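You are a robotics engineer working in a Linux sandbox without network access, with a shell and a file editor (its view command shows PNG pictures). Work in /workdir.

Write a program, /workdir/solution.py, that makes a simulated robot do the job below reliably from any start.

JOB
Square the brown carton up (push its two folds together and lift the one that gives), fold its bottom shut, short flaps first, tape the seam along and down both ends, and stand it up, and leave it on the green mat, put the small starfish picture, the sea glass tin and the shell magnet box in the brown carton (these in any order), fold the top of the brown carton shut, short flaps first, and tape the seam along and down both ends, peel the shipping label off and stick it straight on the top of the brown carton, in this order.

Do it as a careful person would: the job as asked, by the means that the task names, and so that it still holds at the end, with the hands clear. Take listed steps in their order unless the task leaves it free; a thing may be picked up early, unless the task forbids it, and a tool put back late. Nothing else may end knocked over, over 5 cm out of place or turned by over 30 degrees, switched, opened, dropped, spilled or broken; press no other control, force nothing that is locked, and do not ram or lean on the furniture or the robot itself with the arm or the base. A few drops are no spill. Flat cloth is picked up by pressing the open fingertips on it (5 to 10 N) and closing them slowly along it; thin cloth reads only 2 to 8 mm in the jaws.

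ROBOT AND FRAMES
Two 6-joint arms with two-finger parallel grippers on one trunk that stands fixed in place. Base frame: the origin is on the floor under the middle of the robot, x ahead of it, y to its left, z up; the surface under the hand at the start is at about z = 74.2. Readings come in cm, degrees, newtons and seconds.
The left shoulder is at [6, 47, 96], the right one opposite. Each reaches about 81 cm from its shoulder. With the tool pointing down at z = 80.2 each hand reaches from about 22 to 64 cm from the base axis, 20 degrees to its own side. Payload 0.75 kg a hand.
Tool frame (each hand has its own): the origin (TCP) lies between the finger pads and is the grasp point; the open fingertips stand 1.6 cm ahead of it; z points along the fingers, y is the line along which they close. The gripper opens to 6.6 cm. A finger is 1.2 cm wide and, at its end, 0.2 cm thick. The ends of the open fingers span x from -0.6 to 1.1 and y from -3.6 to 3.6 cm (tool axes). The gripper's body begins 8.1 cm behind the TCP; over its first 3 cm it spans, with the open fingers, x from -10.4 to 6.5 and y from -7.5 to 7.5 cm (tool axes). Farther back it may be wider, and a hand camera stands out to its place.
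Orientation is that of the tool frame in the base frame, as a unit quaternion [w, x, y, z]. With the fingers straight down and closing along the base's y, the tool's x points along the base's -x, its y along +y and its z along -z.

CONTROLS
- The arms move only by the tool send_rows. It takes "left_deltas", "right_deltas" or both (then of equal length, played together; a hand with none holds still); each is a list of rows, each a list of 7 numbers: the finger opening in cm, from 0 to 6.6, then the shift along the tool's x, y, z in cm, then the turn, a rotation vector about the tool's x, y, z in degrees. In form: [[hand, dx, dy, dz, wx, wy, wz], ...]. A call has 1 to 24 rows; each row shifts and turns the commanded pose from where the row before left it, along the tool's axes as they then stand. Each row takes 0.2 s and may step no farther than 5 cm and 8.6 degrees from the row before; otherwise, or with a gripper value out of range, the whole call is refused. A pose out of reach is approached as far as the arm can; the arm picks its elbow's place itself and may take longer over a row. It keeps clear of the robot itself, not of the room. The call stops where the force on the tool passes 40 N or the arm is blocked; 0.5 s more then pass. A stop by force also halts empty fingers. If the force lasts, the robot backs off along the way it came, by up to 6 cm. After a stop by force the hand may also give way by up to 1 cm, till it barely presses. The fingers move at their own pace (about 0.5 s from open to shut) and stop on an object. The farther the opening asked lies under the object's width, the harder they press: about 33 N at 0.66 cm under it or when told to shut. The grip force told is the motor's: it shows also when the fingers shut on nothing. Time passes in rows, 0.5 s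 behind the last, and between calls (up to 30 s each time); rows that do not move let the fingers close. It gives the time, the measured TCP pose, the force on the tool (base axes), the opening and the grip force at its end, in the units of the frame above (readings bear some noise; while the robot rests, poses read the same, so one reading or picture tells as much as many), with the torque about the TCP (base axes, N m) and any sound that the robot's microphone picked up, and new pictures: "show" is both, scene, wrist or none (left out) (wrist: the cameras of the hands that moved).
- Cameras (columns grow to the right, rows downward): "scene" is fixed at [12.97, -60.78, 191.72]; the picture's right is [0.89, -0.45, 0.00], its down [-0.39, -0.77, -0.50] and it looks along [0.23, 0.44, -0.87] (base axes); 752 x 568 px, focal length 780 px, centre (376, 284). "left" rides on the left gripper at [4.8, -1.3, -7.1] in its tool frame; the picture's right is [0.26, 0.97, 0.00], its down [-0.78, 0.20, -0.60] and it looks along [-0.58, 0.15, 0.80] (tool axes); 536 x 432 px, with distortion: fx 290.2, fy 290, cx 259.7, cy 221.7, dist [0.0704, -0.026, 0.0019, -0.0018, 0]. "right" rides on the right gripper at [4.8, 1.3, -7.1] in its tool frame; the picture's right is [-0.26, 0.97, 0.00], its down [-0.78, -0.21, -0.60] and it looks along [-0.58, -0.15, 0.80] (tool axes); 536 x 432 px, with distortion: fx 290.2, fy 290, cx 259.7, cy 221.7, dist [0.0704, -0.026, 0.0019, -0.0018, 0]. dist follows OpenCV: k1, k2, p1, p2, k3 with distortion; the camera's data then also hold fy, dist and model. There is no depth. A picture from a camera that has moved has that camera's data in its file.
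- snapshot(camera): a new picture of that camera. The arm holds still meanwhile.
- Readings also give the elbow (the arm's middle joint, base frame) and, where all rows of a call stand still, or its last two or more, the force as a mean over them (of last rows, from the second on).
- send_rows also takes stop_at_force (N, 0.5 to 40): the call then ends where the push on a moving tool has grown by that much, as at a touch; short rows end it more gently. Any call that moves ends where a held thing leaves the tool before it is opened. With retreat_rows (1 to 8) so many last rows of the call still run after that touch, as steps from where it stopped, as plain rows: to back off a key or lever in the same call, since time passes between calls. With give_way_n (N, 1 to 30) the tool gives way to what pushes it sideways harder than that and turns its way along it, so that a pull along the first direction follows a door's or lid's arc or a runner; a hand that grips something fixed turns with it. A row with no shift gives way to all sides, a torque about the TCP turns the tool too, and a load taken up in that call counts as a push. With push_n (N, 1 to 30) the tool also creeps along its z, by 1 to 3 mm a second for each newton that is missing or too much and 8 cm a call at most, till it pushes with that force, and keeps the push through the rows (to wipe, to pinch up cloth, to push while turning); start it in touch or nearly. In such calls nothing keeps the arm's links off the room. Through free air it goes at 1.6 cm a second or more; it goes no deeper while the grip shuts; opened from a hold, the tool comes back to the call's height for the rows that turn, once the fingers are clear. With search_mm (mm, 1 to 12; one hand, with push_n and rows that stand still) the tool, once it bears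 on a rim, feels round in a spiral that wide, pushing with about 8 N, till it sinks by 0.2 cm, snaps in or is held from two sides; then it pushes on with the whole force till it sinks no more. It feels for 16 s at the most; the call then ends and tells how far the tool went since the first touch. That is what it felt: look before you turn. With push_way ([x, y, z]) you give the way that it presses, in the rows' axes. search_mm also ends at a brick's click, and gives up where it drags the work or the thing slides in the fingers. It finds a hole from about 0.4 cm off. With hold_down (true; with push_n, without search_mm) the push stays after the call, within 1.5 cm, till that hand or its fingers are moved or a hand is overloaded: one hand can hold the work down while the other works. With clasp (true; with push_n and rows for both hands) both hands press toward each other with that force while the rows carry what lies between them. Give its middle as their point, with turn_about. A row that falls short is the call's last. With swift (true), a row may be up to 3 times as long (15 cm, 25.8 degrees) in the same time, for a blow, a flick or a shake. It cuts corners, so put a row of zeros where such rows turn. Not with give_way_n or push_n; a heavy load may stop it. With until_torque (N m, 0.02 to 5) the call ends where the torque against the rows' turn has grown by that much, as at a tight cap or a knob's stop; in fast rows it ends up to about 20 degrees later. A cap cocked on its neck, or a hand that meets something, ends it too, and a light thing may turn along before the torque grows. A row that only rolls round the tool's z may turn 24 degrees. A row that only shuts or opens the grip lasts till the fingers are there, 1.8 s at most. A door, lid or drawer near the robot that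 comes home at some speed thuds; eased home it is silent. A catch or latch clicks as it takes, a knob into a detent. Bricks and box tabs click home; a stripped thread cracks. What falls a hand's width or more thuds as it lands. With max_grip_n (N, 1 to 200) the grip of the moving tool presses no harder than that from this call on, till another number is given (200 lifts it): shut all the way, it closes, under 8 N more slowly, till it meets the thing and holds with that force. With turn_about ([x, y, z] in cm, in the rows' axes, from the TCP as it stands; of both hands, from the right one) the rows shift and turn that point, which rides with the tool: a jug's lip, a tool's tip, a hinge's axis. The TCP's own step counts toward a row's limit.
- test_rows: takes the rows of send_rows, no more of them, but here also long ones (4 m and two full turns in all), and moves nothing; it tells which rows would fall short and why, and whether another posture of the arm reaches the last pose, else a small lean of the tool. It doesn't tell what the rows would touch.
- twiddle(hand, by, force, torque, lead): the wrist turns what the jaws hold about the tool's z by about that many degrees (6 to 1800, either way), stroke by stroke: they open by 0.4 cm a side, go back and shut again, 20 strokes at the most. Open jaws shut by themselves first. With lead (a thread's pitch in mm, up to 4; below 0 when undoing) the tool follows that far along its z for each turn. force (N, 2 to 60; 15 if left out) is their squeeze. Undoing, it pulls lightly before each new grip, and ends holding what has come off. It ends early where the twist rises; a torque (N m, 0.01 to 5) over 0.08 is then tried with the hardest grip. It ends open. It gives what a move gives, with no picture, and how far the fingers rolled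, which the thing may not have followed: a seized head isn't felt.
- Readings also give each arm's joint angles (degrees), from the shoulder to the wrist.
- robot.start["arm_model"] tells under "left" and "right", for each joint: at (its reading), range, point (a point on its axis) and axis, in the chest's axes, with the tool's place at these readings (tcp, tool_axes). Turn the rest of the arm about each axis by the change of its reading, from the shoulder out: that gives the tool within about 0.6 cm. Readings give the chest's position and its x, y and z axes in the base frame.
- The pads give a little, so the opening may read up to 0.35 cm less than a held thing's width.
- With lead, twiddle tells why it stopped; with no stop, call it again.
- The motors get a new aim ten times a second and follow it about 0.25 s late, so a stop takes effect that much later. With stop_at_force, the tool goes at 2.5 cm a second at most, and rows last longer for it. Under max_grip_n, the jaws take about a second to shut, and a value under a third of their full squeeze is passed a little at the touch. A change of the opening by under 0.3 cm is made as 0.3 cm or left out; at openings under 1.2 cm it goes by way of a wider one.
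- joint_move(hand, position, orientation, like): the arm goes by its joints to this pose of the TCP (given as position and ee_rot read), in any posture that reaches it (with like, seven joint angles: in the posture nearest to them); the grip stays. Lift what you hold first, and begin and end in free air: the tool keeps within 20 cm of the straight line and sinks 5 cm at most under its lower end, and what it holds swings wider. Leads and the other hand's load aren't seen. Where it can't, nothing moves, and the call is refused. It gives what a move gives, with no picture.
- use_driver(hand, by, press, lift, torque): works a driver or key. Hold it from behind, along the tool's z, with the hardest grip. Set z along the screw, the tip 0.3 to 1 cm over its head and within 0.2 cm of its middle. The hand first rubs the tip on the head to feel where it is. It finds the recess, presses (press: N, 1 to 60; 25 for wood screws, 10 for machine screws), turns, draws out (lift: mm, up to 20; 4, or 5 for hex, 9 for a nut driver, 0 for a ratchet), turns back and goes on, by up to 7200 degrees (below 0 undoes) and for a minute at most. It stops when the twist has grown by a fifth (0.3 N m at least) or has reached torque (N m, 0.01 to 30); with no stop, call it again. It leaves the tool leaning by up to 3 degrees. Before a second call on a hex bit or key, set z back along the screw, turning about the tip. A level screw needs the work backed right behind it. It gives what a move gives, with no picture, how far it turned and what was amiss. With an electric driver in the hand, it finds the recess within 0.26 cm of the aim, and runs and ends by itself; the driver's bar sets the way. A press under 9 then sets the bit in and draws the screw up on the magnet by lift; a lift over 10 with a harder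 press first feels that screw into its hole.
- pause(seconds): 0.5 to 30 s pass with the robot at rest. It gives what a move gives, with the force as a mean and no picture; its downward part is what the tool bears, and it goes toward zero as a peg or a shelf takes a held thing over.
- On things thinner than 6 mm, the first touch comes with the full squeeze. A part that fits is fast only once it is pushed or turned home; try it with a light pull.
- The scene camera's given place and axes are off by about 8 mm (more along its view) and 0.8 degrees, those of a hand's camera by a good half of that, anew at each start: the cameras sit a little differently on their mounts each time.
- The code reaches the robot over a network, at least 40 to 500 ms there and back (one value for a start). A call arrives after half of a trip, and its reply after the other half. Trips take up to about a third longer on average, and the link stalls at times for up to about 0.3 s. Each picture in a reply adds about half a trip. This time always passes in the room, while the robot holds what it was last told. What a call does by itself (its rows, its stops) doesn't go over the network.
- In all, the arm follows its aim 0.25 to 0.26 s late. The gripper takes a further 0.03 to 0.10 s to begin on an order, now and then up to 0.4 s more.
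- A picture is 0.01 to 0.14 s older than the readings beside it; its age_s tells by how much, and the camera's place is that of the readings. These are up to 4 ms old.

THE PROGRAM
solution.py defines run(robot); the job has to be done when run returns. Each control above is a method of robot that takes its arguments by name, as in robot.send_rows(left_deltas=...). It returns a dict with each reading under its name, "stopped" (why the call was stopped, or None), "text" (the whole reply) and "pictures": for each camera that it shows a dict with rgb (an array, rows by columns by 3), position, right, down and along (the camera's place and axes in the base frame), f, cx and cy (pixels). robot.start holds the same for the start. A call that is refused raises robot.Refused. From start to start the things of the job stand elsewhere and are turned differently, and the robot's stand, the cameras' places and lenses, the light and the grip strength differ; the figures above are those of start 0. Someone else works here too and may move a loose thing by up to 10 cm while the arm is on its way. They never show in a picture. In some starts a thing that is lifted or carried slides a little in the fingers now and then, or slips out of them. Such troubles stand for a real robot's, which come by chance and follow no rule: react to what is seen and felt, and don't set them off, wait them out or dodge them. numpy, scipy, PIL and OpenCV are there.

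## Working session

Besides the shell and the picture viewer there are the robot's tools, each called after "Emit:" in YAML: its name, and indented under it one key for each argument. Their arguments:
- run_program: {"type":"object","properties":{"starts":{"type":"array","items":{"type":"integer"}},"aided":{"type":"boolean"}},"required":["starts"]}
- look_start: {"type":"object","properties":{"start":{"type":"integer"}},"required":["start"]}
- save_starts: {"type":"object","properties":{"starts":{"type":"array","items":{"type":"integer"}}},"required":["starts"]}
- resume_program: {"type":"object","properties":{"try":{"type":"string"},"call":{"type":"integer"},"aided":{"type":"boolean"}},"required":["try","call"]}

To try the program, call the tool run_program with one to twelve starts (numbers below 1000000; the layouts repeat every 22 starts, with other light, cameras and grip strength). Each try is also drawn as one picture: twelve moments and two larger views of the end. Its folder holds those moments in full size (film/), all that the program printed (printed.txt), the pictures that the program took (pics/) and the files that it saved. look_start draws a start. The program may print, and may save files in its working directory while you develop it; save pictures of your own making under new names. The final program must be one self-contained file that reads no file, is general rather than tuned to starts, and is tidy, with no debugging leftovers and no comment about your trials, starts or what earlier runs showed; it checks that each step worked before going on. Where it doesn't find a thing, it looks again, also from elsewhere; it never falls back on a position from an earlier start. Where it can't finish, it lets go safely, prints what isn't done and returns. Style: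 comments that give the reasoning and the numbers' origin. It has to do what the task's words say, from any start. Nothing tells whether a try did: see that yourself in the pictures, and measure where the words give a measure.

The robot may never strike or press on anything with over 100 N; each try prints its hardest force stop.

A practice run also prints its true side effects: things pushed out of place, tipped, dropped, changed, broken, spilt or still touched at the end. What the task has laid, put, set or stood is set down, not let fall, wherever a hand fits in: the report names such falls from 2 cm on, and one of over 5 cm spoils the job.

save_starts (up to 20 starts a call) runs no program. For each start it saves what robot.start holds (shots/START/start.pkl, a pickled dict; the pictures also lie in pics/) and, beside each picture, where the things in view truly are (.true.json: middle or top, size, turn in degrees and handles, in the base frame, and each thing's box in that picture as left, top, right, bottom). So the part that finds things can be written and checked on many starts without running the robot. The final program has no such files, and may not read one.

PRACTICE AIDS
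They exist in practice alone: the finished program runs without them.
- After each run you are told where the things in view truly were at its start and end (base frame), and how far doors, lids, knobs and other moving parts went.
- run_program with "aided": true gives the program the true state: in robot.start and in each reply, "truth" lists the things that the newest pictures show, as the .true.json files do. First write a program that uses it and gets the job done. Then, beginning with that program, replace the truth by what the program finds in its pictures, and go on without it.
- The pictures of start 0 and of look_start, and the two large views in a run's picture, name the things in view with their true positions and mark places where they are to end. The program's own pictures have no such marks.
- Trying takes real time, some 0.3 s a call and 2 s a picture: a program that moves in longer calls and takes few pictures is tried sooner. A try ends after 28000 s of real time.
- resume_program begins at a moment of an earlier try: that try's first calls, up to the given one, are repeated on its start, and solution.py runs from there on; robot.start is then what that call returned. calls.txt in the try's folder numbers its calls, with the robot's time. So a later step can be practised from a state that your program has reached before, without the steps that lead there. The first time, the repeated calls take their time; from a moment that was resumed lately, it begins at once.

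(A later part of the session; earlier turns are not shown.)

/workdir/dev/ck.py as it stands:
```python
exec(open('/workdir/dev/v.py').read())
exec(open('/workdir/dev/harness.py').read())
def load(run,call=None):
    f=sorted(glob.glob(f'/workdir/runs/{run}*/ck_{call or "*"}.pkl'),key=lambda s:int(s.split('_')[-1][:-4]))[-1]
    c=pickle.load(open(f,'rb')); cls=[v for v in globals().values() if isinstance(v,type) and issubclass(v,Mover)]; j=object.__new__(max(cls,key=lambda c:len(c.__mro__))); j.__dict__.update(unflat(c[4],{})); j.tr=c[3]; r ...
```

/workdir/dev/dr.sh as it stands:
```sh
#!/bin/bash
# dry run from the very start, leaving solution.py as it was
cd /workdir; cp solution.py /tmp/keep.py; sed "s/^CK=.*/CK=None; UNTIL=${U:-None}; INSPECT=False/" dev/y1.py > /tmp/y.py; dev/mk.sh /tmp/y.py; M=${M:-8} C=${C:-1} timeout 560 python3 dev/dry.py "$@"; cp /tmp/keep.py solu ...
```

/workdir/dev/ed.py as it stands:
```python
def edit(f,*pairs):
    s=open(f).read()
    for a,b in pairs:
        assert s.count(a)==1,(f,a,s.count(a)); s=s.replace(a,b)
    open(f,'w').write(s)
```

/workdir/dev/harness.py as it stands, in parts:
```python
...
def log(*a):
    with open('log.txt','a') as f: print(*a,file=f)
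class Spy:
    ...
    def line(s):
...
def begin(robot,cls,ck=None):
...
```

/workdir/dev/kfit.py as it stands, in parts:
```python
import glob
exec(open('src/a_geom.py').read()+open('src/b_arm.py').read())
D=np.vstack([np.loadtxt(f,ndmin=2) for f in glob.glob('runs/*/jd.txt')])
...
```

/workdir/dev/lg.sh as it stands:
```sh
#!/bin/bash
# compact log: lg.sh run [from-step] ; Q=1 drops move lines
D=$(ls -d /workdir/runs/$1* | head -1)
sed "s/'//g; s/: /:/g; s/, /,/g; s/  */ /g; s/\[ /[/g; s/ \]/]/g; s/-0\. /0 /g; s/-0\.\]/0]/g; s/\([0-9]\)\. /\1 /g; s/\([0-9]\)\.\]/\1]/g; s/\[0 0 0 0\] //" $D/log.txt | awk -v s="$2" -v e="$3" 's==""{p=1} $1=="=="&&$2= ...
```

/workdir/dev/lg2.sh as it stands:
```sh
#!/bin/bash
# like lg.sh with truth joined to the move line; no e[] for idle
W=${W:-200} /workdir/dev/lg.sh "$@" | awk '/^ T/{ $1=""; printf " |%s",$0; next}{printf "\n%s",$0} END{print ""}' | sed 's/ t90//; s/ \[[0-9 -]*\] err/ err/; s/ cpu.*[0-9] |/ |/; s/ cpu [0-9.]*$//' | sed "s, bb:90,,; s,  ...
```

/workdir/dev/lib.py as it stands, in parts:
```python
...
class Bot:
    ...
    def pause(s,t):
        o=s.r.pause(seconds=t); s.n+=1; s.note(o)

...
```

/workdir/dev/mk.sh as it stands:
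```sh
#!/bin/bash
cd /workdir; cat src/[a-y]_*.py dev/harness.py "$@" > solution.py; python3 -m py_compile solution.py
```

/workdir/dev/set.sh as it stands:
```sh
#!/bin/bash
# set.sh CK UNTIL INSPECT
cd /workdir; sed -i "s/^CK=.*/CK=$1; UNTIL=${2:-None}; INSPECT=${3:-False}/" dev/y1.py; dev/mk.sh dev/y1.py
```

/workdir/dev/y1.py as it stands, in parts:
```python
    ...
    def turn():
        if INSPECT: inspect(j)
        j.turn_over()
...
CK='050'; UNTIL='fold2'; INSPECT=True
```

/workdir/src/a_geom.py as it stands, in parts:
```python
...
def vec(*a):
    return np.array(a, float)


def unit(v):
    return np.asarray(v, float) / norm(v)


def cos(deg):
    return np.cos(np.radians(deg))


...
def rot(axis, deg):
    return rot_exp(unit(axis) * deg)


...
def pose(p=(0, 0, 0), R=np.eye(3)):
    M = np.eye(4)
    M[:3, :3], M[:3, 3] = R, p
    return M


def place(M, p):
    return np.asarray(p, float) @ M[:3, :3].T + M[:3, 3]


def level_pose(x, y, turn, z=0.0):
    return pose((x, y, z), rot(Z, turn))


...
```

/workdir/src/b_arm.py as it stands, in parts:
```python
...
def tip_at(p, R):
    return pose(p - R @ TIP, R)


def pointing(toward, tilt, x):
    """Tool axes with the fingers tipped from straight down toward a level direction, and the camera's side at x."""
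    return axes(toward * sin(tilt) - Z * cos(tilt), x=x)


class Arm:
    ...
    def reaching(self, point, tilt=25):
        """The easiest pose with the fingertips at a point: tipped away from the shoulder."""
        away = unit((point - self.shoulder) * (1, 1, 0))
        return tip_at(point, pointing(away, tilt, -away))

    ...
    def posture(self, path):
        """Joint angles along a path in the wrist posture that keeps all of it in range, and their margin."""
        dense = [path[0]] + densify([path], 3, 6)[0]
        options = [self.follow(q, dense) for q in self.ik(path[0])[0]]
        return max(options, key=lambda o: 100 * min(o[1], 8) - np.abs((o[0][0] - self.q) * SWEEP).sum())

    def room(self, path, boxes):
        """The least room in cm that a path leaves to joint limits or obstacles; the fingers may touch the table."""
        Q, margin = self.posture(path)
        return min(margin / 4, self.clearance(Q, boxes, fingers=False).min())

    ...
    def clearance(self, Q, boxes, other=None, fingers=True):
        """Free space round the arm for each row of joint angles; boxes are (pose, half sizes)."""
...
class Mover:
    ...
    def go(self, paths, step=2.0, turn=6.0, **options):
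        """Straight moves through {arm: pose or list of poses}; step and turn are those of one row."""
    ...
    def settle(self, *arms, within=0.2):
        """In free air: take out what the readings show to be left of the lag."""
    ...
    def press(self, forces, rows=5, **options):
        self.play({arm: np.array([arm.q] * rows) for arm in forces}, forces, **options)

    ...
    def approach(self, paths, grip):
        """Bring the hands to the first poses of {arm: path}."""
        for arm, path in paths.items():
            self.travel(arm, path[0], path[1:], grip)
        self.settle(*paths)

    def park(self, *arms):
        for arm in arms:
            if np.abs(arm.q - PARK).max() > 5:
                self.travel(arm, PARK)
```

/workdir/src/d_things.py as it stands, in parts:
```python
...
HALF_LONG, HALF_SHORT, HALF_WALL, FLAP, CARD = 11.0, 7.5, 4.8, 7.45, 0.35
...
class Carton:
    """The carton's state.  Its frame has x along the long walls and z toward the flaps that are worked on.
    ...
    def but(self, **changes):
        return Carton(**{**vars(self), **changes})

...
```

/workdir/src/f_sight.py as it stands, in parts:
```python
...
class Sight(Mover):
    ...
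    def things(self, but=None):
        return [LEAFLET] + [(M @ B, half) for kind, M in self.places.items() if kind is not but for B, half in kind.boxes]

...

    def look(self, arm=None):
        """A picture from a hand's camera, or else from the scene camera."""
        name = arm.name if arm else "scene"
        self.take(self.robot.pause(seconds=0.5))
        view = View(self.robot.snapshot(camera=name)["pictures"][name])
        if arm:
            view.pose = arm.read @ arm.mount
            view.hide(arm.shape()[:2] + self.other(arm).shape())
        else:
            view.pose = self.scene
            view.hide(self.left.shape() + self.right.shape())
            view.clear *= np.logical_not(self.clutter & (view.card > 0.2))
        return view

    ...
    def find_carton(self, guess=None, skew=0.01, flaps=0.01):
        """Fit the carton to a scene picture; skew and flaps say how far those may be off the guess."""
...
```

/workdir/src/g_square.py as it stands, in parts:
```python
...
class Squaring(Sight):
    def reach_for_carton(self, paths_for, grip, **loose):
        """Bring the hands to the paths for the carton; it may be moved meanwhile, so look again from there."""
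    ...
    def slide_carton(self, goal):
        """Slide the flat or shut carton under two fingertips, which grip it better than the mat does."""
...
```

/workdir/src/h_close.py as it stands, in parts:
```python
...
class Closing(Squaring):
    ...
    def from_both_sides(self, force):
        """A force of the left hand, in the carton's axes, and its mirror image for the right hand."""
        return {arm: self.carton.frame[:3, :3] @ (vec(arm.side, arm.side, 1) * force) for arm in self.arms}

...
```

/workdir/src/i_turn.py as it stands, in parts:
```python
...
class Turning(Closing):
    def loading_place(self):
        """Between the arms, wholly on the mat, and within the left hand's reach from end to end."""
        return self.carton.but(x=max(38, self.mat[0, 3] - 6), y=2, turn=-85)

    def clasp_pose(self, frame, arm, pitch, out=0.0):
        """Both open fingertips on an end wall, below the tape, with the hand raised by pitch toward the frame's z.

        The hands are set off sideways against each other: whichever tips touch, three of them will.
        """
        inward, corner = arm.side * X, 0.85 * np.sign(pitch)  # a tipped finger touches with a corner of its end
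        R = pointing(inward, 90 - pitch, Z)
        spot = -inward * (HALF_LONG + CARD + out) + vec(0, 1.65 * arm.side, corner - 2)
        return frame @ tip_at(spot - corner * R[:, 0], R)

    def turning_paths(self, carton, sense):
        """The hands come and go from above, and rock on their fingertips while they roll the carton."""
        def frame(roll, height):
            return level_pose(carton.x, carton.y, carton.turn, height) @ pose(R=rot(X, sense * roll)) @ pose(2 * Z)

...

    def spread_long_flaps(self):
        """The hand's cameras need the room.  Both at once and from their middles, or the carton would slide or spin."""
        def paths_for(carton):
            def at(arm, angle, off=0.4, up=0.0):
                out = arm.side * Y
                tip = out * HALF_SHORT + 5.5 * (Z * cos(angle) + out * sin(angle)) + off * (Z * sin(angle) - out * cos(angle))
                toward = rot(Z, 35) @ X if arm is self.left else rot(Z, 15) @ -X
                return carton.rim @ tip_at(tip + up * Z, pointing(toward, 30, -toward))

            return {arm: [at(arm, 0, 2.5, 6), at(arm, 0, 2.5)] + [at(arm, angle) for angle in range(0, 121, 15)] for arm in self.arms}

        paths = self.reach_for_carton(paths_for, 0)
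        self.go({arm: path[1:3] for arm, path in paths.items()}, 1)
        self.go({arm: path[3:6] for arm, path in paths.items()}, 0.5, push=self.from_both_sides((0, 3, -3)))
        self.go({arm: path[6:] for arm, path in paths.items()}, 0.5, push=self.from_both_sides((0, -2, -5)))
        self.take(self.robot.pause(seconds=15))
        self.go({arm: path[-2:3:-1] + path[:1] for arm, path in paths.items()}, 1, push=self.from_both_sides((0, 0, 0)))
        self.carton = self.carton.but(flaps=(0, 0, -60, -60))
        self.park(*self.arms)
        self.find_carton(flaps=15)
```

```bash
cd /workdir; dev/lg2.sh 049_start9 square stand | head -14; cat > dev/z1.py <<'E'
def run(robot):
    j=begin(robot,Turning,'054'); L,R=j.arms
    def P(arm,pitch,z,out,off=0,roll=0):
        inward=arm.side*X; Rm=pointing(inward,90-pitch,Z)@rot(Z,roll*arm.side)
        return j.carton.frame@tip_at(-inward*(HALF_LONG+CARD+out)+vec(0,off,z)-0.85*Rm[:,0]*cos(roll),Rm)
    j.robot.quiet=True
    j.approach({a:[P(a,30,6,3,0),P(a,18,0,0,0)] for a in j.arms},6.6)
    for grip,pitch,z,roll,side in ((6.6,30,0,0,2),(6.6,12,0.5,0,0),(6.6,6,1.5,0,0),(0,12,0.5,0,0),(0,12,0,90,0),(0,25,0,90,0),(0,40,0,90,0)):
        log('--',grip,pitch,z,roll,side); L.grip=R.grip=grip
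        j.robot.quiet=True
        j.go({a:P(a,pitch,z,2,0,roll) for a in j.arms},1.5); j.settle(L,R); j.go({a:P(a,pitch,z,0,0,roll) for a in j.arms},0.5); j.press(j.from_both_sides((10,0,0)))
        j.robot.quiet=False
        j.go({a:P(a,pitch,z+2*(not side),0,side,roll) for a in j.arms},0.4)
        j.robot.quiet=True
        j.go({a:P(a,pitch,z,0,0,roll) for a in j.arms},0.4)
        j.go({a:P(a,pitch,z,2,0,roll) for a in j.arms},0.5,push=j.from_both_sides((0,0,0)))
E
dev/mk.sh dev/z1.py
```

```text
== square call 92 t 232
 carton [38.3 -1.9] turn -99.5 skew 4 err [0.6 0.1] turn 0.5 skew 2 agree 0.96 misfit 1535 | lw:2 C[39.0,5.4,74.4] y-100 t0
102 l[40 7.9 82.3] e[0.1 -0.1 0.3] F[2 -1 -1] g0 r[36.5 -12.7 82.2] e[0 0 0.2] F[0 0 0] g0
103 l[40 8 75.4] e[0 0.1 0.3] F[-2 3 3] g0 r[36.6 -12.9 75.6] e[0.1 -0.1 0.5] F[-1 -2 7] g0 | lw:2 C[39.0,5.4,74.5] y-100 t1
104 l[40 8 75.3] e[0.1 0 0.2] F[1 0 12] g0 r[36.6 -12.9 75.6] e[0.1 -0.1 0.5] F[-1 -2 20] g0 | lw:2 C[39.0,5.4,74.4] y-100 t0
105 l[42.5 -0.7 75.2] e[0.5 0.6 0.1] F[-5 6 10] g0 r[31.7 -19.4 75.6] e[0.2 0.1 0.5] F[4 4 3] g0 | lw:2 C[40.6,-3.1,74.4] y-120 t0
106 l[42.2 -1 81.9] e[0.2 0.4 -0.1] F[2 -2 -2] g0 r[31.5 -19.6 81.9] e[0 0 -0.1] F[0 0 -2] g0 | lw:2 C[40.5,-3.1,74.4] y-120 t0
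 carton [37.4 -9.6] turn -119.9 skew 4 err [0.6 0.0] turn 0.1 skew 2 agree 0.97 misfit 1455
 carton [37.4 -9.6] turn -119.9 skew 4 err [0.6 0.0] turn 0.1 skew 2 agree 0.98 misfit 1419
114 l[47.7 8.2 81.3] e[0.1 0 0.1] F[3 -2 -1] g0 r[26.9 -27.7 80.8] e[-0.1 -0.1 0] F[1 1 -1] g0
115 l[47.4 7.8 75.8] e[0.1 0 0.1] F[-1 2 1] g0 r[27 -27.2 75.6] e[-0.3 0 -0.1] F[-1 -2 1] g0
117 l[47.3 7.7 74.3] e[0.1 0.1 0.1] F[-4 4 5] g0 r[27.8 -26.9 74.9] e[0.4 0 0.1] F[-1 -2 2] g0
121 l[47.3 7.3 74.2] e[0.5 0.6 0] F[-5 5 4] g0 r[28.1 -26.1 74.9] e[0.1 -0.2 0.2] F[-2 -2 2] g0
```

Emit:
resume_program:
  try: "054_start15"
  call: 352
  aided: true

```text
start 15: the program ran to its end; ended at 869 s after 56 calls; force stops 0; side effects: none; picture: runs/057_start15/film.png
truly, at the start (base frame, cm): brown carton middle [44.1, -5.3, 74.4], turned -108.0 degrees; green mat top [47.8, -6.5, 74.2], turned -90.0 degrees; small starfish picture middle [44.9, 22.7, 75.6], turned -11.0 degrees; brown carton inside top [40.1, -4.0, 82.0], turned -108.0 degrees; sea glass tin middle [34.0, 24.7, 75.8], turned -68.0 degrees; shell magnet box middle [43.9, 32.1, 75.6], turned 165.0 degrees; shipping label middle [58.0, 25.9, 81.5], turned -56.0 degrees; brown carton front bottom flap middle [35.9, -2.6, 74.4], turned to 0.0 degrees (shut 90.0, open 0.0); brown carton left bottom flap middle [37.3, 0.6, 75.0], turned to 0.0 degrees (shut 90.0, open 0.0); brown carton back bottom flap middle [31.3, -16.9, 75.3], turned to 0.0 degrees (shut 90.0, open 0.0); brown carton left wall middle [45.2, -1.9, 75.0], turned to 2.0 degrees (shut 90.0, open 0.0); brown carton back wall middle [39.5, -19.5, 75.3], turned to 178.0 degrees (shut 90.0, open 0.0); brown carton front top flap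 middle [52.3, -7.9, 74.4], turned to 0.0 degrees (shut 90.0, open 0.0); brown carton left top flap middle [53.0, -4.4, 75.0], turned to 0.0 degrees (shut 90.0, open 0.0); brown carton back top flap middle [47.7, -22.2, 75.3], turned to 0.0 degrees (shut 90.0, open 0.0); label feeder middle [60.1, 27.3, 77.7], turned -56.0 degrees
truly, at the end (base frame, cm): brown carton middle [33.1, 0.8, 86.6], turned -81.0 degrees; green mat top [47.8, -6.5, 74.2], turned -90.0 degrees; brown carton inside top [40.7, 2.0, 90.8], turned -81.0 degrees; shell magnet box middle [43.9, 32.1, 75.6], turned 165.0 degrees; shipping label middle [58.0, 25.9, 81.5], turned -56.0 degrees; brown carton right wall middle [42.4, -9.2, 86.6], turned to 89.1 degrees (shut 90.0, open 0.0); brown carton left wall middle [39.0, 12.9, 86.6], turned to 89.1 degrees (shut 90.0, open 0.0); brown carton right bottom flap middle [41.8, -5.4, 91.0], turned to 89.8 degrees (shut 90.0, open 0.0); brown carton left bottom flap middle [39.6, 9.1, 91.0], turned to 89.8 degrees (shut 90.0, open 0.0); brown carton left top flap middle [39.0, 12.9, 78.4], turned to 0.0 degrees (shut 90.0, open 0.0); brown carton right top flap middle [42.3, -9.2, 78.4], turned to -0.0 degrees (shut 90.0, open 0.0); brown carton back bottom flap middle [44.5, 2.3, 91.4], turned to 89.9 degrees (shut 90.0, open 0.0); brown carton back wall middle [48.3, 2.9, 86.6], turned to 90.9 degrees (shut 90.0, open 0.0); brown carton front bottom flap middle [36.9, 1.4, 91.4], turned to 90.1 degrees (shut 90.0, open 0.0); brown carton front top flap middle [33.1, 0.8, 78.0], turned to 0.1 degrees (shut 90.0, open 0.0); label feeder middle [60.1, 27.3, 77.7], turned -56.0 degrees
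truly, parts that move: brown carton front bottom flap turns from 90 (shut) to 0 (open) degrees: 0 at the start, 0 to 90.2 on the way, 90.1 at the end; brown carton left bottom flap turns from 90 (shut) to 0 (open) degrees: 0 at the start, 0 to 90 on the way, 89.8 at the end; brown carton back bottom flap turns from 90 (shut) to 0 (open) degrees: 0 at the start, 0 to 90.3 on the way, 89.9 at the end; brown carton left wall turns from 90 (shut) to 0 (open) degrees: 2 at the start, 2 to 89.2 on the way, 89.1 at the end; brown carton back wall turns from 90 (shut) to 0 (open) degrees: 178 at the start, 90.8 to 178 on the way, 90.9 at the end; brown carton front top flap turns from 90 (shut) to 0 (open) degrees: 0 at the start, -0.7 to 0.1 on the way, 0.1 at the end; brown carton left top flap turns from 90 (shut) to 0 (open) degrees: 0 at the start, 0 to 0 on the way, 0 at the end; brown carton back top flap turns from 90 (shut) to 0 (open) degrees: 0 at the start, 0 to 0 on the way, 0 at the end
```

```bash
cd /workdir; dev/lg2.sh 057
```

```text
resumed /workdir/runs/054_start15/ck_352.pkl clasp 0.4
-- 6.6 30 0 0 2
363 l[42.3 13.6 86] e[0.1 -0.1 0.1] F[-4 10 1] g6.6 r[45 -9.5 85.8] e[-0.3 0.2 0] F[-2 -11 1] g6.6 | C[34.1,1.0,86.6] y-82
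-- 6.6 12 0.5 0 0
371 l[40.3 13.1 88.2] e[0 -0.1 -0.1] F[2 7 -4] g6.6 r[43.3 -9.6 87.9] e[0 0.1 -0.4] F[3 -8 -3] g6.6 | C[34.2,0.9,88.3] y-81
-- 6.6 6 1.5 0 0
377 l[40.3 13 89.1] e[0 -0.1 -0.1] F[1 9 -3] g6.6 r[43.3 -9.6 88.8] e[0 0.1 -0.4] F[4 -7 -2] g6.6 | C[33.9,0.9,88.2] y-81
-- 0 12 0.5 0 0
383 l[40.1 13 87.9] e[-0.2 -0.2 -0.4] F[1 8 -3] g0 r[43.4 -9.6 88] e[0.1 0.1 -0.3] F[5 -8 -3] g0 | C[33.7,0.7,88.2] y-81
-- 0 12 0 90 0
390 l[40.4 12.9 88.4] e[0.1 -0.1 -0.2] F[1 8 -4] g0 r[43.2 -9.6 88.2] e[0 -0.1 -0.4] F[2 -9 -2] g0 | C[33.6,0.8,88.1] y-82
-- 0 25 0 90 0
399 l[40.3 12.8 88.5] e[0 -0.1 -0.1] F[-1 10 -4] g0 r[43.3 -9.7 87.9] e[0 -0.2 -0.7] F[2 -11 -3] g0 | C[33.2,0.7,87.3] y-82 t88
-- 0 40 0 90 0
406 l[40.4 13.1 88.3] e[0.1 0.1 -0.3] F[-1 11 -2] g0 r[43.5 -9.5 88.3] e[0.2 0 -0.3] F[1 -11 -2] g0 | C[33.2,0.8,88.0] y-81
```

```bash
cd /workdir
cat > /tmp/e.py <<'E'
import sys; sys.path.insert(0,'dev')
from ed import edit
s=open('src/i_turn.py').read()
a=s.index('    def clasp_pose('); b=s.index('    def spread_long_flaps(')
s=s[:a]+'''    def turning_paths(self, carton):
        """Shut fingertips on both end walls, in line with the carton's centre of weight.

        They grip only while they lie on their whole width, so the hands rock on that line: they are
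        raised by 40 degrees at the start and again, the other way up, at the end of the half turn.
        """
        def path(arm, sense, across):
            def at(roll, height, pitch, out=0.0):
                frame = level_pose(carton.x, carton.y, carton.turn, height) @ pose(R=rot(X, sense * roll))
                return frame @ tip_at(-arm.side * X * (HALF_LONG + CARD + out), pointing(arm.side * X, 90 - pitch, across))

            # At 91 the flaps swing clear of the mat, and the hands of what lies beside it.
            return ([at(0, first + 7, 40, 2.5), at(0, first, 40, 2.5), at(0, first, 40), at(0, 91, 35)]
                    + [at(roll, 91, 35 * cos(roll)) for roll in range(15, 181, 15)]
                    + [at(180, last + 1.5, -42), at(180, last, -42), at(180, last + 0.5, -42, 2.5), at(180, last + 12, -42, 4)])

        first, last = carton.frame[2, 3] - 1.15, carton.but(stance="on bottom").frame[2, 3] + 1.15
        options = [{arm: self.roomiest(arm, [path(arm, sense, across) for across in (Y, -Y)]) for arm in self.arms}
                   for sense in (1, -1)]
        return max(options, key=lambda paths: min(arm.room(path, self.things()) for arm, path in paths.items()))

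    def turn_over(self):
        def run(part, step, turn=5, **options):
            self.go({arm: path[part] for arm, path in paths.items()}, step, turn, **options)

        self.slide_carton(self.loading_place())
        paths = self.reach_for_carton(self.turning_paths, 0)
        run(1, 1.5)
        self.settle(*self.arms)
        run(2, 0.5)
        self.press(self.from_both_sides((14, 0, 0)))
        run(np.s_[3:-3], 1.2)
        run(-3, 0.4)
        run(-2, 0.5, push=self.from_both_sides((0, 0, 0)))
        run(-1, 2)
        self.carton = self.carton.but(stance="on bottom", flaps=(0, 0, 0, 0))
        self.park(*self.arms)
        self.find_carton(flaps=5)

'''+s[b:]
open('src/i_turn.py','w').write(s)
edit('src/f_sight.py',('''    def look(self, arm=None):''','''    def roomiest(self, arm, paths, but=None):
        """Of several paths that would do, the first with ample room, or else the one with the most."""
        return max(paths, key=lambda path: min(arm.room(path, self.things(but)), 3))

    def look(self, arm=None):'''))
edit('src/b_arm.py',('''        """The easiest pose with the fingertips at a point: tipped away from the shoulder."""
        away = unit((point - self.shoulder) * (1, 1, 0))
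        return tip_at(point, pointing(away, tilt, -away))''','''        """Shut fingertips at a point, tipped away from the shoulder about their width: on a corner they would skid."""
        away = unit((point - self.shoulder) * (1, 1, 0))
        return tip_at(point, pointing(away, tilt, np.cross(away, Z) * self.side))'''))
E
python3 /tmp/e.py; cat > /tmp/t.py <<'E'
exec(open('dev/ck.py').read())
j=load('054',352); j.robot=None
for c in (j.carton,j.carton.but(x=38,y=2,turn=-85),j.carton.but(x=38,y=-2,turn=-90),j.carton.but(x=38,y=0,turn=-75)):
    P=j.turning_paths(c)
    for arm,p in P.items():
        Q,m=arm.posture(p); print(arm.name,'%.0f'%m,'%.1f'%arm.clearance(Q,j.things(),fingers=False).min(),Q[0].round(),Q[-1].round(),'minq5 %.0f'%np.abs(Q[:,4]).min(),'x mid',p[9][:3,0].round(1))
for st in ('on flaps','on bottom'):
  for matx in (37.8,47.8):
    cs=[Carton(st,max(40,matx-4)+1,-4+2,-52+8),Carton(st,max(38,matx-6),2,-85)]
    for arm,spot in zip(j.arms,((-7,4.5),(7,-4.5))):
        path=[arm.reaching(place(c.rim,(*spot,z))) for c,z in ((cs[0],6),(cs[0],0.3),(cs[1],0.3),(cs[1],6))]
        print(st,matx,arm.name,'%.0f'%arm.posture(path)[1],path[1][:3,0].round(1))
E
python3 /tmp/t.py
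```

```text
left 12 4.6 [  25.   10.  117. -112.  -44.  165.] [  24.    8.  119. -116.  -44.  -13.] minq5 35 x mid [-0. -0. -1.]
right 5 5.9 [ 25.  24.  95.  59.  59. 166.] [ 24.  24.  94.  56.  60. -13.] minq5 46 x mid [0. 0. 1.]
left 15 4.4 [  27.    6.  122. -111.  -44.  162.] [  26.    4.  124. -115.  -45.  -16.] minq5 36 x mid [-0. -0. -1.]
right 7 6.0 [ 28.  17. 107.  63.  53. 164.] [ 27.  17. 106.  59.  54. -14.] minq5 42 x mid [0. 0. 1.]
left 11 4.5 [  30.   13.  113. -114.  -47.  166.] [  29.   11.  114. -117.  -47.  -13.] minq5 36 x mid [-0. -0. -1.]
right 11 6.0 [ 24.  11. 117.  65.  50. 161.] [ 23.  10. 116.  62.  51. -17.] minq5 41 x mid [0. 0. 1.]
left 10 4.4 [  36.    2.  128. -103.  -29.  167.] [  36.   -1.  130. -108.  -30.   -9.] minq5 23 x mid [-0. -0. -1.]
right 10 6.0 [ 24.  24.  96.  57.  65. 161.] [ 22.  24.  95.  54.  66. -18.] minq5 53 x mid [0. 0. 1.]
on flaps 37.8 left 51 [-0.8 -0.6  0. ]
on flaps 37.8 right 51 [-0.7  0.7  0. ]
on flaps 47.8 left 47 [-0.7 -0.7 -0. ]
on flaps 47.8 right 46 [-0.7  0.7  0. ]
on bottom 37.8 left 45 [-0.8 -0.6  0. ]
on bottom 37.8 right 45 [-0.7  0.7  0. ]
on bottom 47.8 left 41 [-0.7 -0.7 -0. ]
on bottom 47.8 right 40 [-0.7  0.7  0. ]
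```

```bash
cd /workdir; cat > /tmp/e.py <<'E'
import sys; sys.path.insert(0,'dev')
from ed import edit
edit('src/i_turn.py',('''        def path(arm, sense, across):
            def at(roll, height, pitch, out=0.0):
                frame = level_pose(carton.x, carton.y, carton.turn, height) @ pose(R=rot(X, sense * roll))''','''        def path(arm, sense, across, lead):
            def at(roll, height, pitch, out=0.0):
                frame = level_pose(carton.x, carton.y, carton.turn, height) @ pose(R=rot(X, sense * roll + lead))'''),
('''        options = [{arm: self.roomiest(arm, [path(arm, sense, across) for across in (Y, -Y)]) for arm in self.arms}
                   for sense in (1, -1)]''','''        options = [{arm: self.roomiest(arm, [path(arm, sense, across, lead) for lead in (0, 10, -10) for across in (Y, -Y)])
                    for arm in self.arms} for sense in (1, -1)]'''))
E
python3 /tmp/e.py; python3 /tmp/t.py | head -8; dev/set.sh "'053'" "'fold2'"; dev/dr.sh 1
```

```text
left 24 4.4 [  28.    7.  121. -106.  -36.  153.] [  27.    5.  123. -110.  -36.  -25.] minq5 30 x mid [ 0.2  0.  -1. ]
right 17 6.0 [ 26.  21. 101.  63.  51. 154.] [ 24.  20. 101.  60.  52. -24.] minq5 42 x mid [-0.2 -0.   1. ]
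left 15 4.4 [  27.    6.  122. -111.  -44.  162.] [  26.    4.  124. -115.  -45.  -16.] minq5 36 x mid [-0. -0. -1.]
right 19 6.0 [ 30.  14. 112.  68.  45. 152.] [ 28.  13. 112.  64.  45. -25.] minq5 37 x mid [-0.2 -0.   1. ]
left 21 4.4 [  33.    9.  118. -108.  -38.  -27.] [  31.    9.  119. -112.  -39.  156.] minq5 32 x mid [ 0.2  0.  -1. ]
right 20 8.0 [  26.    8.  122. -108.  -42.  -31.] [  24.    7.  122. -113.  -43.  151.] minq5 36 x mid [ 0.2  0.  -1. ]
left 24 4.3 [ 40.  -0. 132. -94. -20. 153.] [  40.   -3.  134. -100.  -20.  -21.] minq5 19 x mid [ 0.2  0.  -1. ]
right 22 6.0 [ 24.  20. 102.  61.  58. 149.] [ 23.  20. 101.  58.  58. -29.] minq5 47 x mid [-0.2 -0.   1. ]
1 2s cpu == square call 9 t 27 
  File "/workdir/solution.py", line 446, in let_up
    self.go({arm: shifted(arm.aim, -0.8 * unit(arm.push)) for arm in arms}, 0.3, push={arm: 0 * Z for arm in arms})
    ~~~~~~~^^^^^^^^^^^^^^^^^^^^^^^^^^^^^^^^^^^^^^^^^^^^^^^^^^^^^^^^^^^^^^^^^^^^^^^^^^^^^^^^^^^^^^^^^^^^^^^^^^^^^^^^
  File "/workdir/solution.py", line 409, in go
    raise Trouble("the path is out of the %s arm's range" % arm.name)
<run_path>.Trouble: the path is out of the right arm's range
```

Emit:
resume_program:
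  try: "053_start15"
  call: 321
  aided: true

```text
start 15: the program ran to its end; ended at 809 s after 48 calls; force stops 1, the hardest at 46 N; side effects: order carton right is still touched; order carton left is still touched; picture: runs/058_start15/film.png
truly, at the start (base frame, cm): brown carton middle [44.1, -5.3, 74.4], turned -108.0 degrees; green mat top [47.8, -6.5, 74.2], turned -90.0 degrees; small starfish picture middle [44.9, 22.7, 75.6], turned -11.0 degrees; brown carton inside top [40.1, -4.0, 82.0], turned -108.0 degrees; sea glass tin middle [34.0, 24.7, 75.8], turned -68.0 degrees; shell magnet box middle [43.9, 32.1, 75.6], turned 165.0 degrees; shipping label middle [58.0, 25.9, 81.5], turned -56.0 degrees; brown carton front bottom flap middle [35.9, -2.6, 74.4], turned to 0.0 degrees (shut 90.0, open 0.0); brown carton left bottom flap middle [37.3, 0.6, 75.0], turned to 0.0 degrees (shut 90.0, open 0.0); brown carton back bottom flap middle [31.3, -16.9, 75.3], turned to 0.0 degrees (shut 90.0, open 0.0); brown carton left wall middle [45.2, -1.9, 75.0], turned to 2.0 degrees (shut 90.0, open 0.0); brown carton back wall middle [39.5, -19.5, 75.3], turned to 178.0 degrees (shut 90.0, open 0.0); brown carton front top flap middle [52.3, -7.9, 74.4], turned to 0.0 degrees (shut 90.0, open 0.0); brown carton left top flap middle [53.0, -4.4, 75.0], turned to 0.0 degrees (shut 90.0, open 0.0); brown carton back top flap middle [47.7, -22.2, 75.3], turned to 0.0 degrees (shut 90.0, open 0.0); label feeder middle [60.1, 27.3, 77.7], turned -56.0 degrees
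truly, at the end (base frame, cm): brown carton middle [37.4, 1.0, 86.6], turned -82.0 degrees; small starfish picture middle [44.9, 22.7, 75.6], turned -11.0 degrees; brown carton inside top [45.0, 2.2, 90.8], turned -82.0 degrees; shell magnet box middle [43.9, 32.1, 75.6], turned 165.0 degrees; shipping label middle [58.0, 25.9, 81.5], turned -56.0 degrees; brown carton right wall middle [46.6, -9.0, 86.6], turned to 89.2 degrees (shut 90.0, open 0.0); brown carton left wall middle [43.4, 13.1, 86.6], turned to 89.2 degrees (shut 90.0, open 0.0); brown carton left bottom flap middle [43.9, 9.3, 91.0], turned to 89.9 degrees (shut 90.0, open 0.0); brown carton right bottom flap middle [46.1, -5.2, 91.0], turned to 89.9 degrees (shut 90.0, open 0.0); brown carton right top flap middle [46.6, -9.0, 78.4], turned to -0.0 degrees (shut 90.0, open 0.0); brown carton front bottom flap middle [41.2, 1.6, 91.4], turned to 90.2 degrees (shut 90.0, open 0.0); brown carton left top flap middle [43.4, 13.1, 78.4], turned to 0.0 degrees (shut 90.0, open 0.0); brown carton back bottom flap middle [48.8, 2.5, 91.4], turned to 90.2 degrees (shut 90.0, open 0.0); brown carton back wall middle [52.6, 3.1, 86.6], turned to 90.8 degrees (shut 90.0, open 0.0); brown carton front top flap middle [37.3, 1.0, 78.0], turned to -0.7 degrees (shut 90.0, open 0.0); label feeder middle [60.1, 27.3, 77.7], turned -56.0 degrees
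truly, parts that move: brown carton front bottom flap turns from 90 (shut) to 0 (open) degrees: 0 at the start, 0 to 90.2 on the way, 90.2 at the end; brown carton left bottom flap turns from 90 (shut) to 0 (open) degrees: 0 at the start, 0 to 90 on the way, 89.9 at the end; brown carton back bottom flap turns from 90 (shut) to 0 (open) degrees: 0 at the start, 0 to 90.3 on the way, 90.2 at the end; brown carton left wall turns from 90 (shut) to 0 (open) degrees: 2 at the start, 2 to 89.2 on the way, 89.2 at the end; brown carton back wall turns from 90 (shut) to 0 (open) degrees: 178 at the start, 90.8 to 178 on the way, 90.8 at the end; brown carton front top flap turns from 90 (shut) to 0 (open) degrees: 0 at the start, -0.7 to 0.6 on the way, -0.7 at the end; brown carton left top flap turns from 90 (shut) to 0 (open) degrees: 0 at the start, 0 to 0 on the way, 0 at the end; brown carton back top flap turns from 90 (shut) to 0 (open) degrees: 0 at the start, 0 to 1.1 on the way, 0.9 at the end
```

```bash
cd /workdir; dev/lg2.sh 058
```

```text
resumed /workdir/runs/053_start15/ck_321.pkl turn 15.9
== turn call 321 t 715
 carton [44.2 -4.0] turn -47.5 skew 90 err [0.1 -0.3] turn 0.5 skew 1 agree 0.98 misfit 872 | C[38.3,-8.7,86.6] y-48
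331 l[42.8 4.2 97.9] e[0.1 0 0.2] F[4 -4 1] g0 r[45.5 -12.4 97.5] e[-0.1 -0.2 -0.3] F[-1 -1 -1] g0
332 l[42.9 4.1 92.1] e[0.1 -0.1 0.4] F[1 0 1] g0 r[45.4 -12.6 92] e[-0.2 -0.4 0.2] F[0 1 2] g0
333 l[42.8 4.2 91.5] e[0.1 0 -0.2] F[1 -1 7] g0 r[45.3 -12.7 91.5] e[-0.3 -0.5 -0.3] F[2 1 8] g0
334 l[45.4 9.1 91.6] e[-0.3 -0.3 -0.1] F[0 -4 3] g0 r[38.4 -6.4 91.6] e[0.4 -1 -0.2] F[0 -2 5] g0 | C[34.4,0.4,86.6] y-78
335 l[46 9.6 92.4] e[0.2 0.2 -0.2] F[1 -2 -1] g0 r[38.1 -6 92.1] e[0.1 -0.6 -0.5] F[-1 -1 -1] g0 | C[34.2,0.6,86.6] y-79
336 l[46 9.6 97.7] e[0.2 0.2 -0.1] F[0 0 -2] g0 r[38.2 -5.6 97.3] e[0.2 -0.2 -0.5] F[0 0 -2] g0
 carton [41.8 1.6] turn -78.9 skew 90 err [0.2 -0.4] turn 0.1 skew 1 agree 0.97 misfit 1025 | C[34.2,0.6,86.6] y-79
 carton [41.9 1.5] turn -79.0 skew 90 err [0.2 -0.4] turn -0.0 skew 1 agree 0.97 misfit 1055
346 l[45 9.2 98.1] e[0 0 0.4] F[-1 2 0] g0 r[38.7 -6.3 97.8] e[-0.1 -0.1 0] F[0 0 0] g0
347 l[45 9.1 92.1] e[0.1 -0.1 0.3] F[1 0 2] g0 r[38.5 -6.5 92] e[-0.3 -0.3 0.2] F[1 1 2] g0
348 l[44.9 9.1 91.6] e[-0.1 -0.1 -0.1] F[2 0 6] g0 r[38.4 -6.5 91.6] e[-0.4 -0.3 -0.2] F[0 2 15] g0
349 l[45.2 9.2 91.6] e[-0.6 -0.2 -0.2] F[-7 5 6] g0 r[38.2 -6.4 91.5] e[0.3 -1 -0.3] F[3 -6 7] g0 | C[34.2,0.9,86.6] y-80
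350 l[45.8 9.3 92.5] e[0 0 0] F[0 0 -2] g0 r[37.6 -5.7 92.4] e[-0.3 -0.3 -0.1] F[1 0 -2] g0 | C[33.9,1.1,86.6] y-81
351 l[45.8 9.3 97.7] e[0.1 0 -0.1] F[0 0 -1] g0 r[37.6 -5.4 97.4] e[-0.4 0 -0.4] F[0 0 -2] g0
 carton [41.6 1.8] turn -81.2 skew 90 err [0.2 -0.4] turn -0.2 skew 1 agree 0.97 misfit 1019
 carton [41.6 1.9] turn -81.4 skew 90 err [0.2 -0.3] turn -0.4 skew 1 agree 0.98 misfit 1121
361 l[39.4 15.7 92.3] e[-0.2 0.1 -0.1] F[-2 1 1] g0 r[43.8 -12 92.1] e[0.1 -0.2 -0.3] F[2 1 1] g0
362 l[39.7 15.7 85.7] e[0.1 0.1 0.3] F[1 0 1] g0 r[43.6 -12.2 85.5] e[-0.1 -0.4 0.1] F[1 1 0] g0
365 l[39.9 13.2 85.3] e[-0.1 0.1 -0.1] F[-2 2 0] g0 r[43.4 -9.4 85.2] e[0.1 -0.1 -0.2] F[-2 -2 1] g0 | C[33.9,1.0,86.6] y-81
366 l[40.1 13.1 85.4] e[0.2 0 -0.1] F[-4 16 1] g0 r[43.5 -9.4 85.2] e[0.2 -0.1 -0.3] F[0 -16 0] g0 | C[34.0,0.9,86.6] y-81
367 l[40 12.9 91.2] e[0.1 -0.2 0.2] F[-4 13 4] g0 r[44 -9.4 91] e[0.7 -0.1 0] F[-1 -14 2] g0 | C[36.1,0.9,86.6] y-79
368 l[40.1 13.3 90.8] e[0.2 0.2 -0.2] F[1 14 -1] g0 r[44 -9.2 90.8] e[0.6 0.2 -0.2] F[6 -13 -1] g0 | C[36.4,1.4,86.6] y-80
369 STOP stopped in row 15 (left hand):the force on the tool passed its limit at 46 N (the readings are from after the stop); the commande
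369 l[41.7 12.9 91] e[1.7 -0.2 9.1] F[0 -1 0] g0 r[43.9 -9.8 85.8] e[0.6 -0.5 4] F[1 0 -1] g0 | C[37.4,1.0,86.6] y-82
 File "solution.py",line 410,in go
 self.play(tracks,**options)
 File "solution.py",line 390,in play
 raise (Shortfall if "blocked" in stopped else Trouble)("the arm was stopped:" + stopped)
<run_path>.Trouble:the arm was stopped:stopped in row 15 (left hand):the force on the tool passed its limit at 46 N (the readings are from after the stop); the commanded pose is now the measured one
```

```bash
cd /workdir; cat > dev/z1.py <<'E'
def run(robot):
    j=begin(robot,Turning,'054'); L,R=j.arms
    def P(arm,pitch,z,out,lead=0):
        inward=arm.side*X
        return j.carton.frame@tip_at(-inward*(HALF_LONG+CARD+out)+vec(0,0,z),rot(X,lead)@pointing(inward,90-pitch,Z)@rot(Z,90*arm.side))
    j.robot.quiet=True
    j.approach({a:[P(a,30,6,3,0),P(a,18,0,0,0)] for a in j.arms},0)
    for pitch,z,F,step,lead in ((40,0,10,0.4,0),(40,-1.5,10,0.4,0),(40,0,15,0.4,0),(40,0,10,1.2,0),(40,0,10,0.4,10),(40,0,5,0.4,0),(25,-1.5,10,0.4,0),(12,-1.5,10,0.4,0),(12,-1.5,18,1.2,0),(12,-3.5,10,0.4,0)):
        log('--',pitch,z,F,step,lead)
        j.robot.quiet=True
        j.go({a:P(a,pitch,z,2,lead) for a in j.arms},1.5); j.settle(L,R); j.go({a:P(a,pitch,z,0,lead) for a in j.arms},0.5); j.press(j.from_both_sides((F,0,0)))
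        j.robot.quiet=False; j.robot.last=None
        j.go({a:P(a,pitch,z+2.4,0,lead) for a in j.arms},step); j.robot.pause(seconds=2); j.robot.line()
        j.robot.quiet=True
        j.go({a:P(a,pitch,z,0,lead) for a in j.arms},0.4)
        j.go({a:P(a,pitch,z,2,lead) for a in j.arms},0.5,push=j.from_both_sides((0,0,0)))
E
dev/mk.sh dev/z1.py
```

```text
(no output)
```

Emit:
resume_program:
  try: "054_start15"
  call: 352
  aided: true

```text
start 15: the program ran to its end; ended at 932 s after 92 calls; force stops 0; side effects: none; picture: runs/059_start15/film.png
truly, at the start (base frame, cm): brown carton middle [44.1, -5.3, 74.4], turned -108.0 degrees; green mat top [47.8, -6.5, 74.2], turned -90.0 degrees; small starfish picture middle [44.9, 22.7, 75.6], turned -11.0 degrees; brown carton inside top [40.1, -4.0, 82.0], turned -108.0 degrees; sea glass tin middle [34.0, 24.7, 75.8], turned -68.0 degrees; shell magnet box middle [43.9, 32.1, 75.6], turned 165.0 degrees; shipping label middle [58.0, 25.9, 81.5], turned -56.0 degrees; brown carton front bottom flap middle [35.9, -2.6, 74.4], turned to 0.0 degrees (shut 90.0, open 0.0); brown carton left bottom flap middle [37.3, 0.6, 75.0], turned to 0.0 degrees (shut 90.0, open 0.0); brown carton back bottom flap middle [31.3, -16.9, 75.3], turned to 0.0 degrees (shut 90.0, open 0.0); brown carton left wall middle [45.2, -1.9, 75.0], turned to 2.0 degrees (shut 90.0, open 0.0); brown carton back wall middle [39.5, -19.5, 75.3], turned to 178.0 degrees (shut 90.0, open 0.0); brown carton front top flap middle [52.3, -7.9, 74.4], turned to 0.0 degrees (shut 90.0, open 0.0); brown carton left top flap middle [53.0, -4.4, 75.0], turned to 0.0 degrees (shut 90.0, open 0.0); brown carton back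 top flap middle [47.7, -22.2, 75.3], turned to 0.0 degrees (shut 90.0, open 0.0); label feeder middle [60.1, 27.3, 77.7], turned -56.0 degrees
truly, at the end (base frame, cm): brown carton middle [32.0, 0.5, 86.6], turned -81.0 degrees; green mat top [47.8, -6.5, 74.2], turned -90.0 degrees; small starfish picture middle [44.9, 22.7, 75.6], turned -11.0 degrees; brown carton inside top [39.6, 1.7, 90.8], turned -81.0 degrees; sea glass tin middle [34.0, 24.7, 75.8], turned -68.0 degrees; shipping label middle [58.0, 25.9, 81.5], turned -56.0 degrees; brown carton right wall middle [41.3, -9.5, 86.6], turned to 89.1 degrees (shut 90.0, open 0.0); brown carton left wall middle [38.0, 12.6, 86.6], turned to 89.1 degrees (shut 90.0, open 0.0); brown carton left top flap middle [38.0, 12.6, 78.4], turned to 0.0 degrees (shut 90.0, open 0.0); brown carton right top flap middle [41.3, -9.5, 78.4], turned to -0.0 degrees (shut 90.0, open 0.0); brown carton right bottom flap middle [40.8, -5.7, 91.0], turned to 89.7 degrees (shut 90.0, open 0.0); brown carton left bottom flap middle [38.5, 8.9, 91.0], turned to 89.7 degrees (shut 90.0, open 0.0); brown carton back wall middle [47.3, 2.6, 86.6], turned to 90.9 degrees (shut 90.0, open 0.0); brown carton back bottom flap middle [43.5, 2.0, 91.4], turned to 89.6 degrees (shut 90.0, open 0.0); brown carton front bottom flap middle [35.8, 1.1, 91.4], turned to 89.9 degrees (shut 90.0, open 0.0); brown carton front top flap middle [32.0, 0.5, 78.0], turned to 0.0 degrees (shut 90.0, open 0.0)
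truly, parts that move: brown carton front bottom flap turns from 90 (shut) to 0 (open) degrees: 0 at the start, 0 to 90.2 on the way, 89.9 at the end; brown carton left bottom flap turns from 90 (shut) to 0 (open) degrees: 0 at the start, 0 to 90 on the way, 89.7 at the end; brown carton back bottom flap turns from 90 (shut) to 0 (open) degrees: 0 at the start, 0 to 90.3 on the way, 89.6 at the end; brown carton left wall turns from 90 (shut) to 0 (open) degrees: 2 at the start, 2 to 89.2 on the way, 89.1 at the end; brown carton back wall turns from 90 (shut) to 0 (open) degrees: 178 at the start, 90.8 to 178 on the way, 90.9 at the end; brown carton front top flap turns from 90 (shut) to 0 (open) degrees: 0 at the start, -0.7 to 0.4 on the way, 0 at the end; brown carton left top flap turns from 90 (shut) to 0 (open) degrees: 0 at the start, 0 to 0 on the way, 0 at the end; brown carton back top flap turns from 90 (shut) to 0 (open) degrees: 0 at the start, 0 to 0 on the way, 0 at the end
```

```bash
cd /workdir; dev/lg2.sh 059
```

```text
resumed /workdir/runs/054_start15/ck_352.pkl clasp 0.4
-- 40 0 10 0.4 0
362 l[40.3 13.1 88.5] e[0 0.2 -0.5] F[-1 11 -3] g0 r[43.1 -9.5 88.3] e[-0.1 0.1 -0.7] F[0 -10 -2] g0 | C[34.0,1.1,88.5] y-82 | bb:90 fb:90 lb:90 lw:89 rb:90 C[34.1,1.0,88.7] y-82 t90
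-- 40 -1.5 10 0.4 0
372 l[40.4 13.1 87.2] e[0 0.1 -0.3] F[-1 8 -3] g0 r[43.4 -9.5 87] e[0.1 0 -0.5] F[1 -8 -3] g0 | C[33.9,1.0,88.6] y-82 | bb:90 fb:90 lb:90 lw:89 rb:90 C[33.9,0.9,88.6] y-82 t89
-- 40 0 15 0.4 0
382 l[40.3 13 88.6] e[-0.1 0.1 -0.4] F[-2 16 -3] g0 r[43 -9.5 88.6] e[-0.2 0 -0.4] F[1 -15 -2] g0 | C[33.7,0.9,88.6] y-82 | bb:90 fb:90 lb:90 lw:89 rb:90 C[33.8,0.9,88.7] y-82 t90
-- 40 0 10 1.2 0
390 l[40.2 13 88.8] e[-0.1 0 -0.2] F[-1 8 -2] g0 r[43.3 -9.6 88.8] e[0.1 -0.1 -0.2] F[1 -10 -2] g0 | C[33.3,0.8,88.5] y-81 | bb:90 fb:90 lb:90 lw:89 rb:90 C[33.3,0.8,88.6] y-81 t89
-- 40 0 10 0.4 10
400 l[40.3 13 88.6] e[0 0 -0.4] F[-2 10 -2] g0 r[43.5 -9.5 88.3] e[0.2 0 -0.7] F[0 -9 -3] g0 | C[33.2,0.8,88.5] y-82 | bb:90 fb:90 lb:90 lw:89 rb:90 C[33.2,0.7,88.6] y-82 t90
-- 40 0 5 0.4 0
407 l[40.2 13.1 88.5] e[-0.1 0.1 -0.5] F[-2 6 -4] g0 r[43.4 -9.5 88.3] e[0.2 0.1 -0.7] F[1 -7 -2] g0 | C[33.0,0.8,87.4] y-81 t83 | bb:90 fb:90 lb:90 lw:89 rb:90 C[33.1,0.8,87.5] y-81 t82
-- 25 -1.5 10 0.4 0
416 l[40.5 12.9 87.3] e[0.1 -0.1 -0.2] F[-1 11 -3] g0 r[43.4 -9.5 87] e[0.2 0 -0.5] F[1 -11 -2] g0 | C[33.0,0.7,86.6] y-82
-- 12 -1.5 10 0.4 0
425 l[40.3 12.9 87.1] e[0 0 -0.4] F[2 9 -2] g0 r[43.2 -9.5 87] e[0 0 -0.5] F[4 -9 -3] g0 | C[32.9,0.6,88.5] y-81
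-- 12 -1.5 18 1.2 0
433 l[40.3 12.9 87.4] e[0 -0.1 -0.1] F[1 15 -3] g0 r[43.4 -9.6 87.3] e[0.1 0 -0.2] F[5 -15 -3] g0 | C[32.8,0.6,88.6] y-81 | bb:90 fb:90 lb:90 lw:89 rb:90 C[32.7,0.6,88.6] y-81 t90
-- 12 -3.5 10 0.4 0
441 l[40.3 12.9 85.1] e[0 -0.1 -0.4] F[1 11 -4] g0 r[43.3 -9.5 84.9] e[0.1 0 -0.6] F[4 -11 -3] g0 | C[32.2,0.5,88.5] y-81
```

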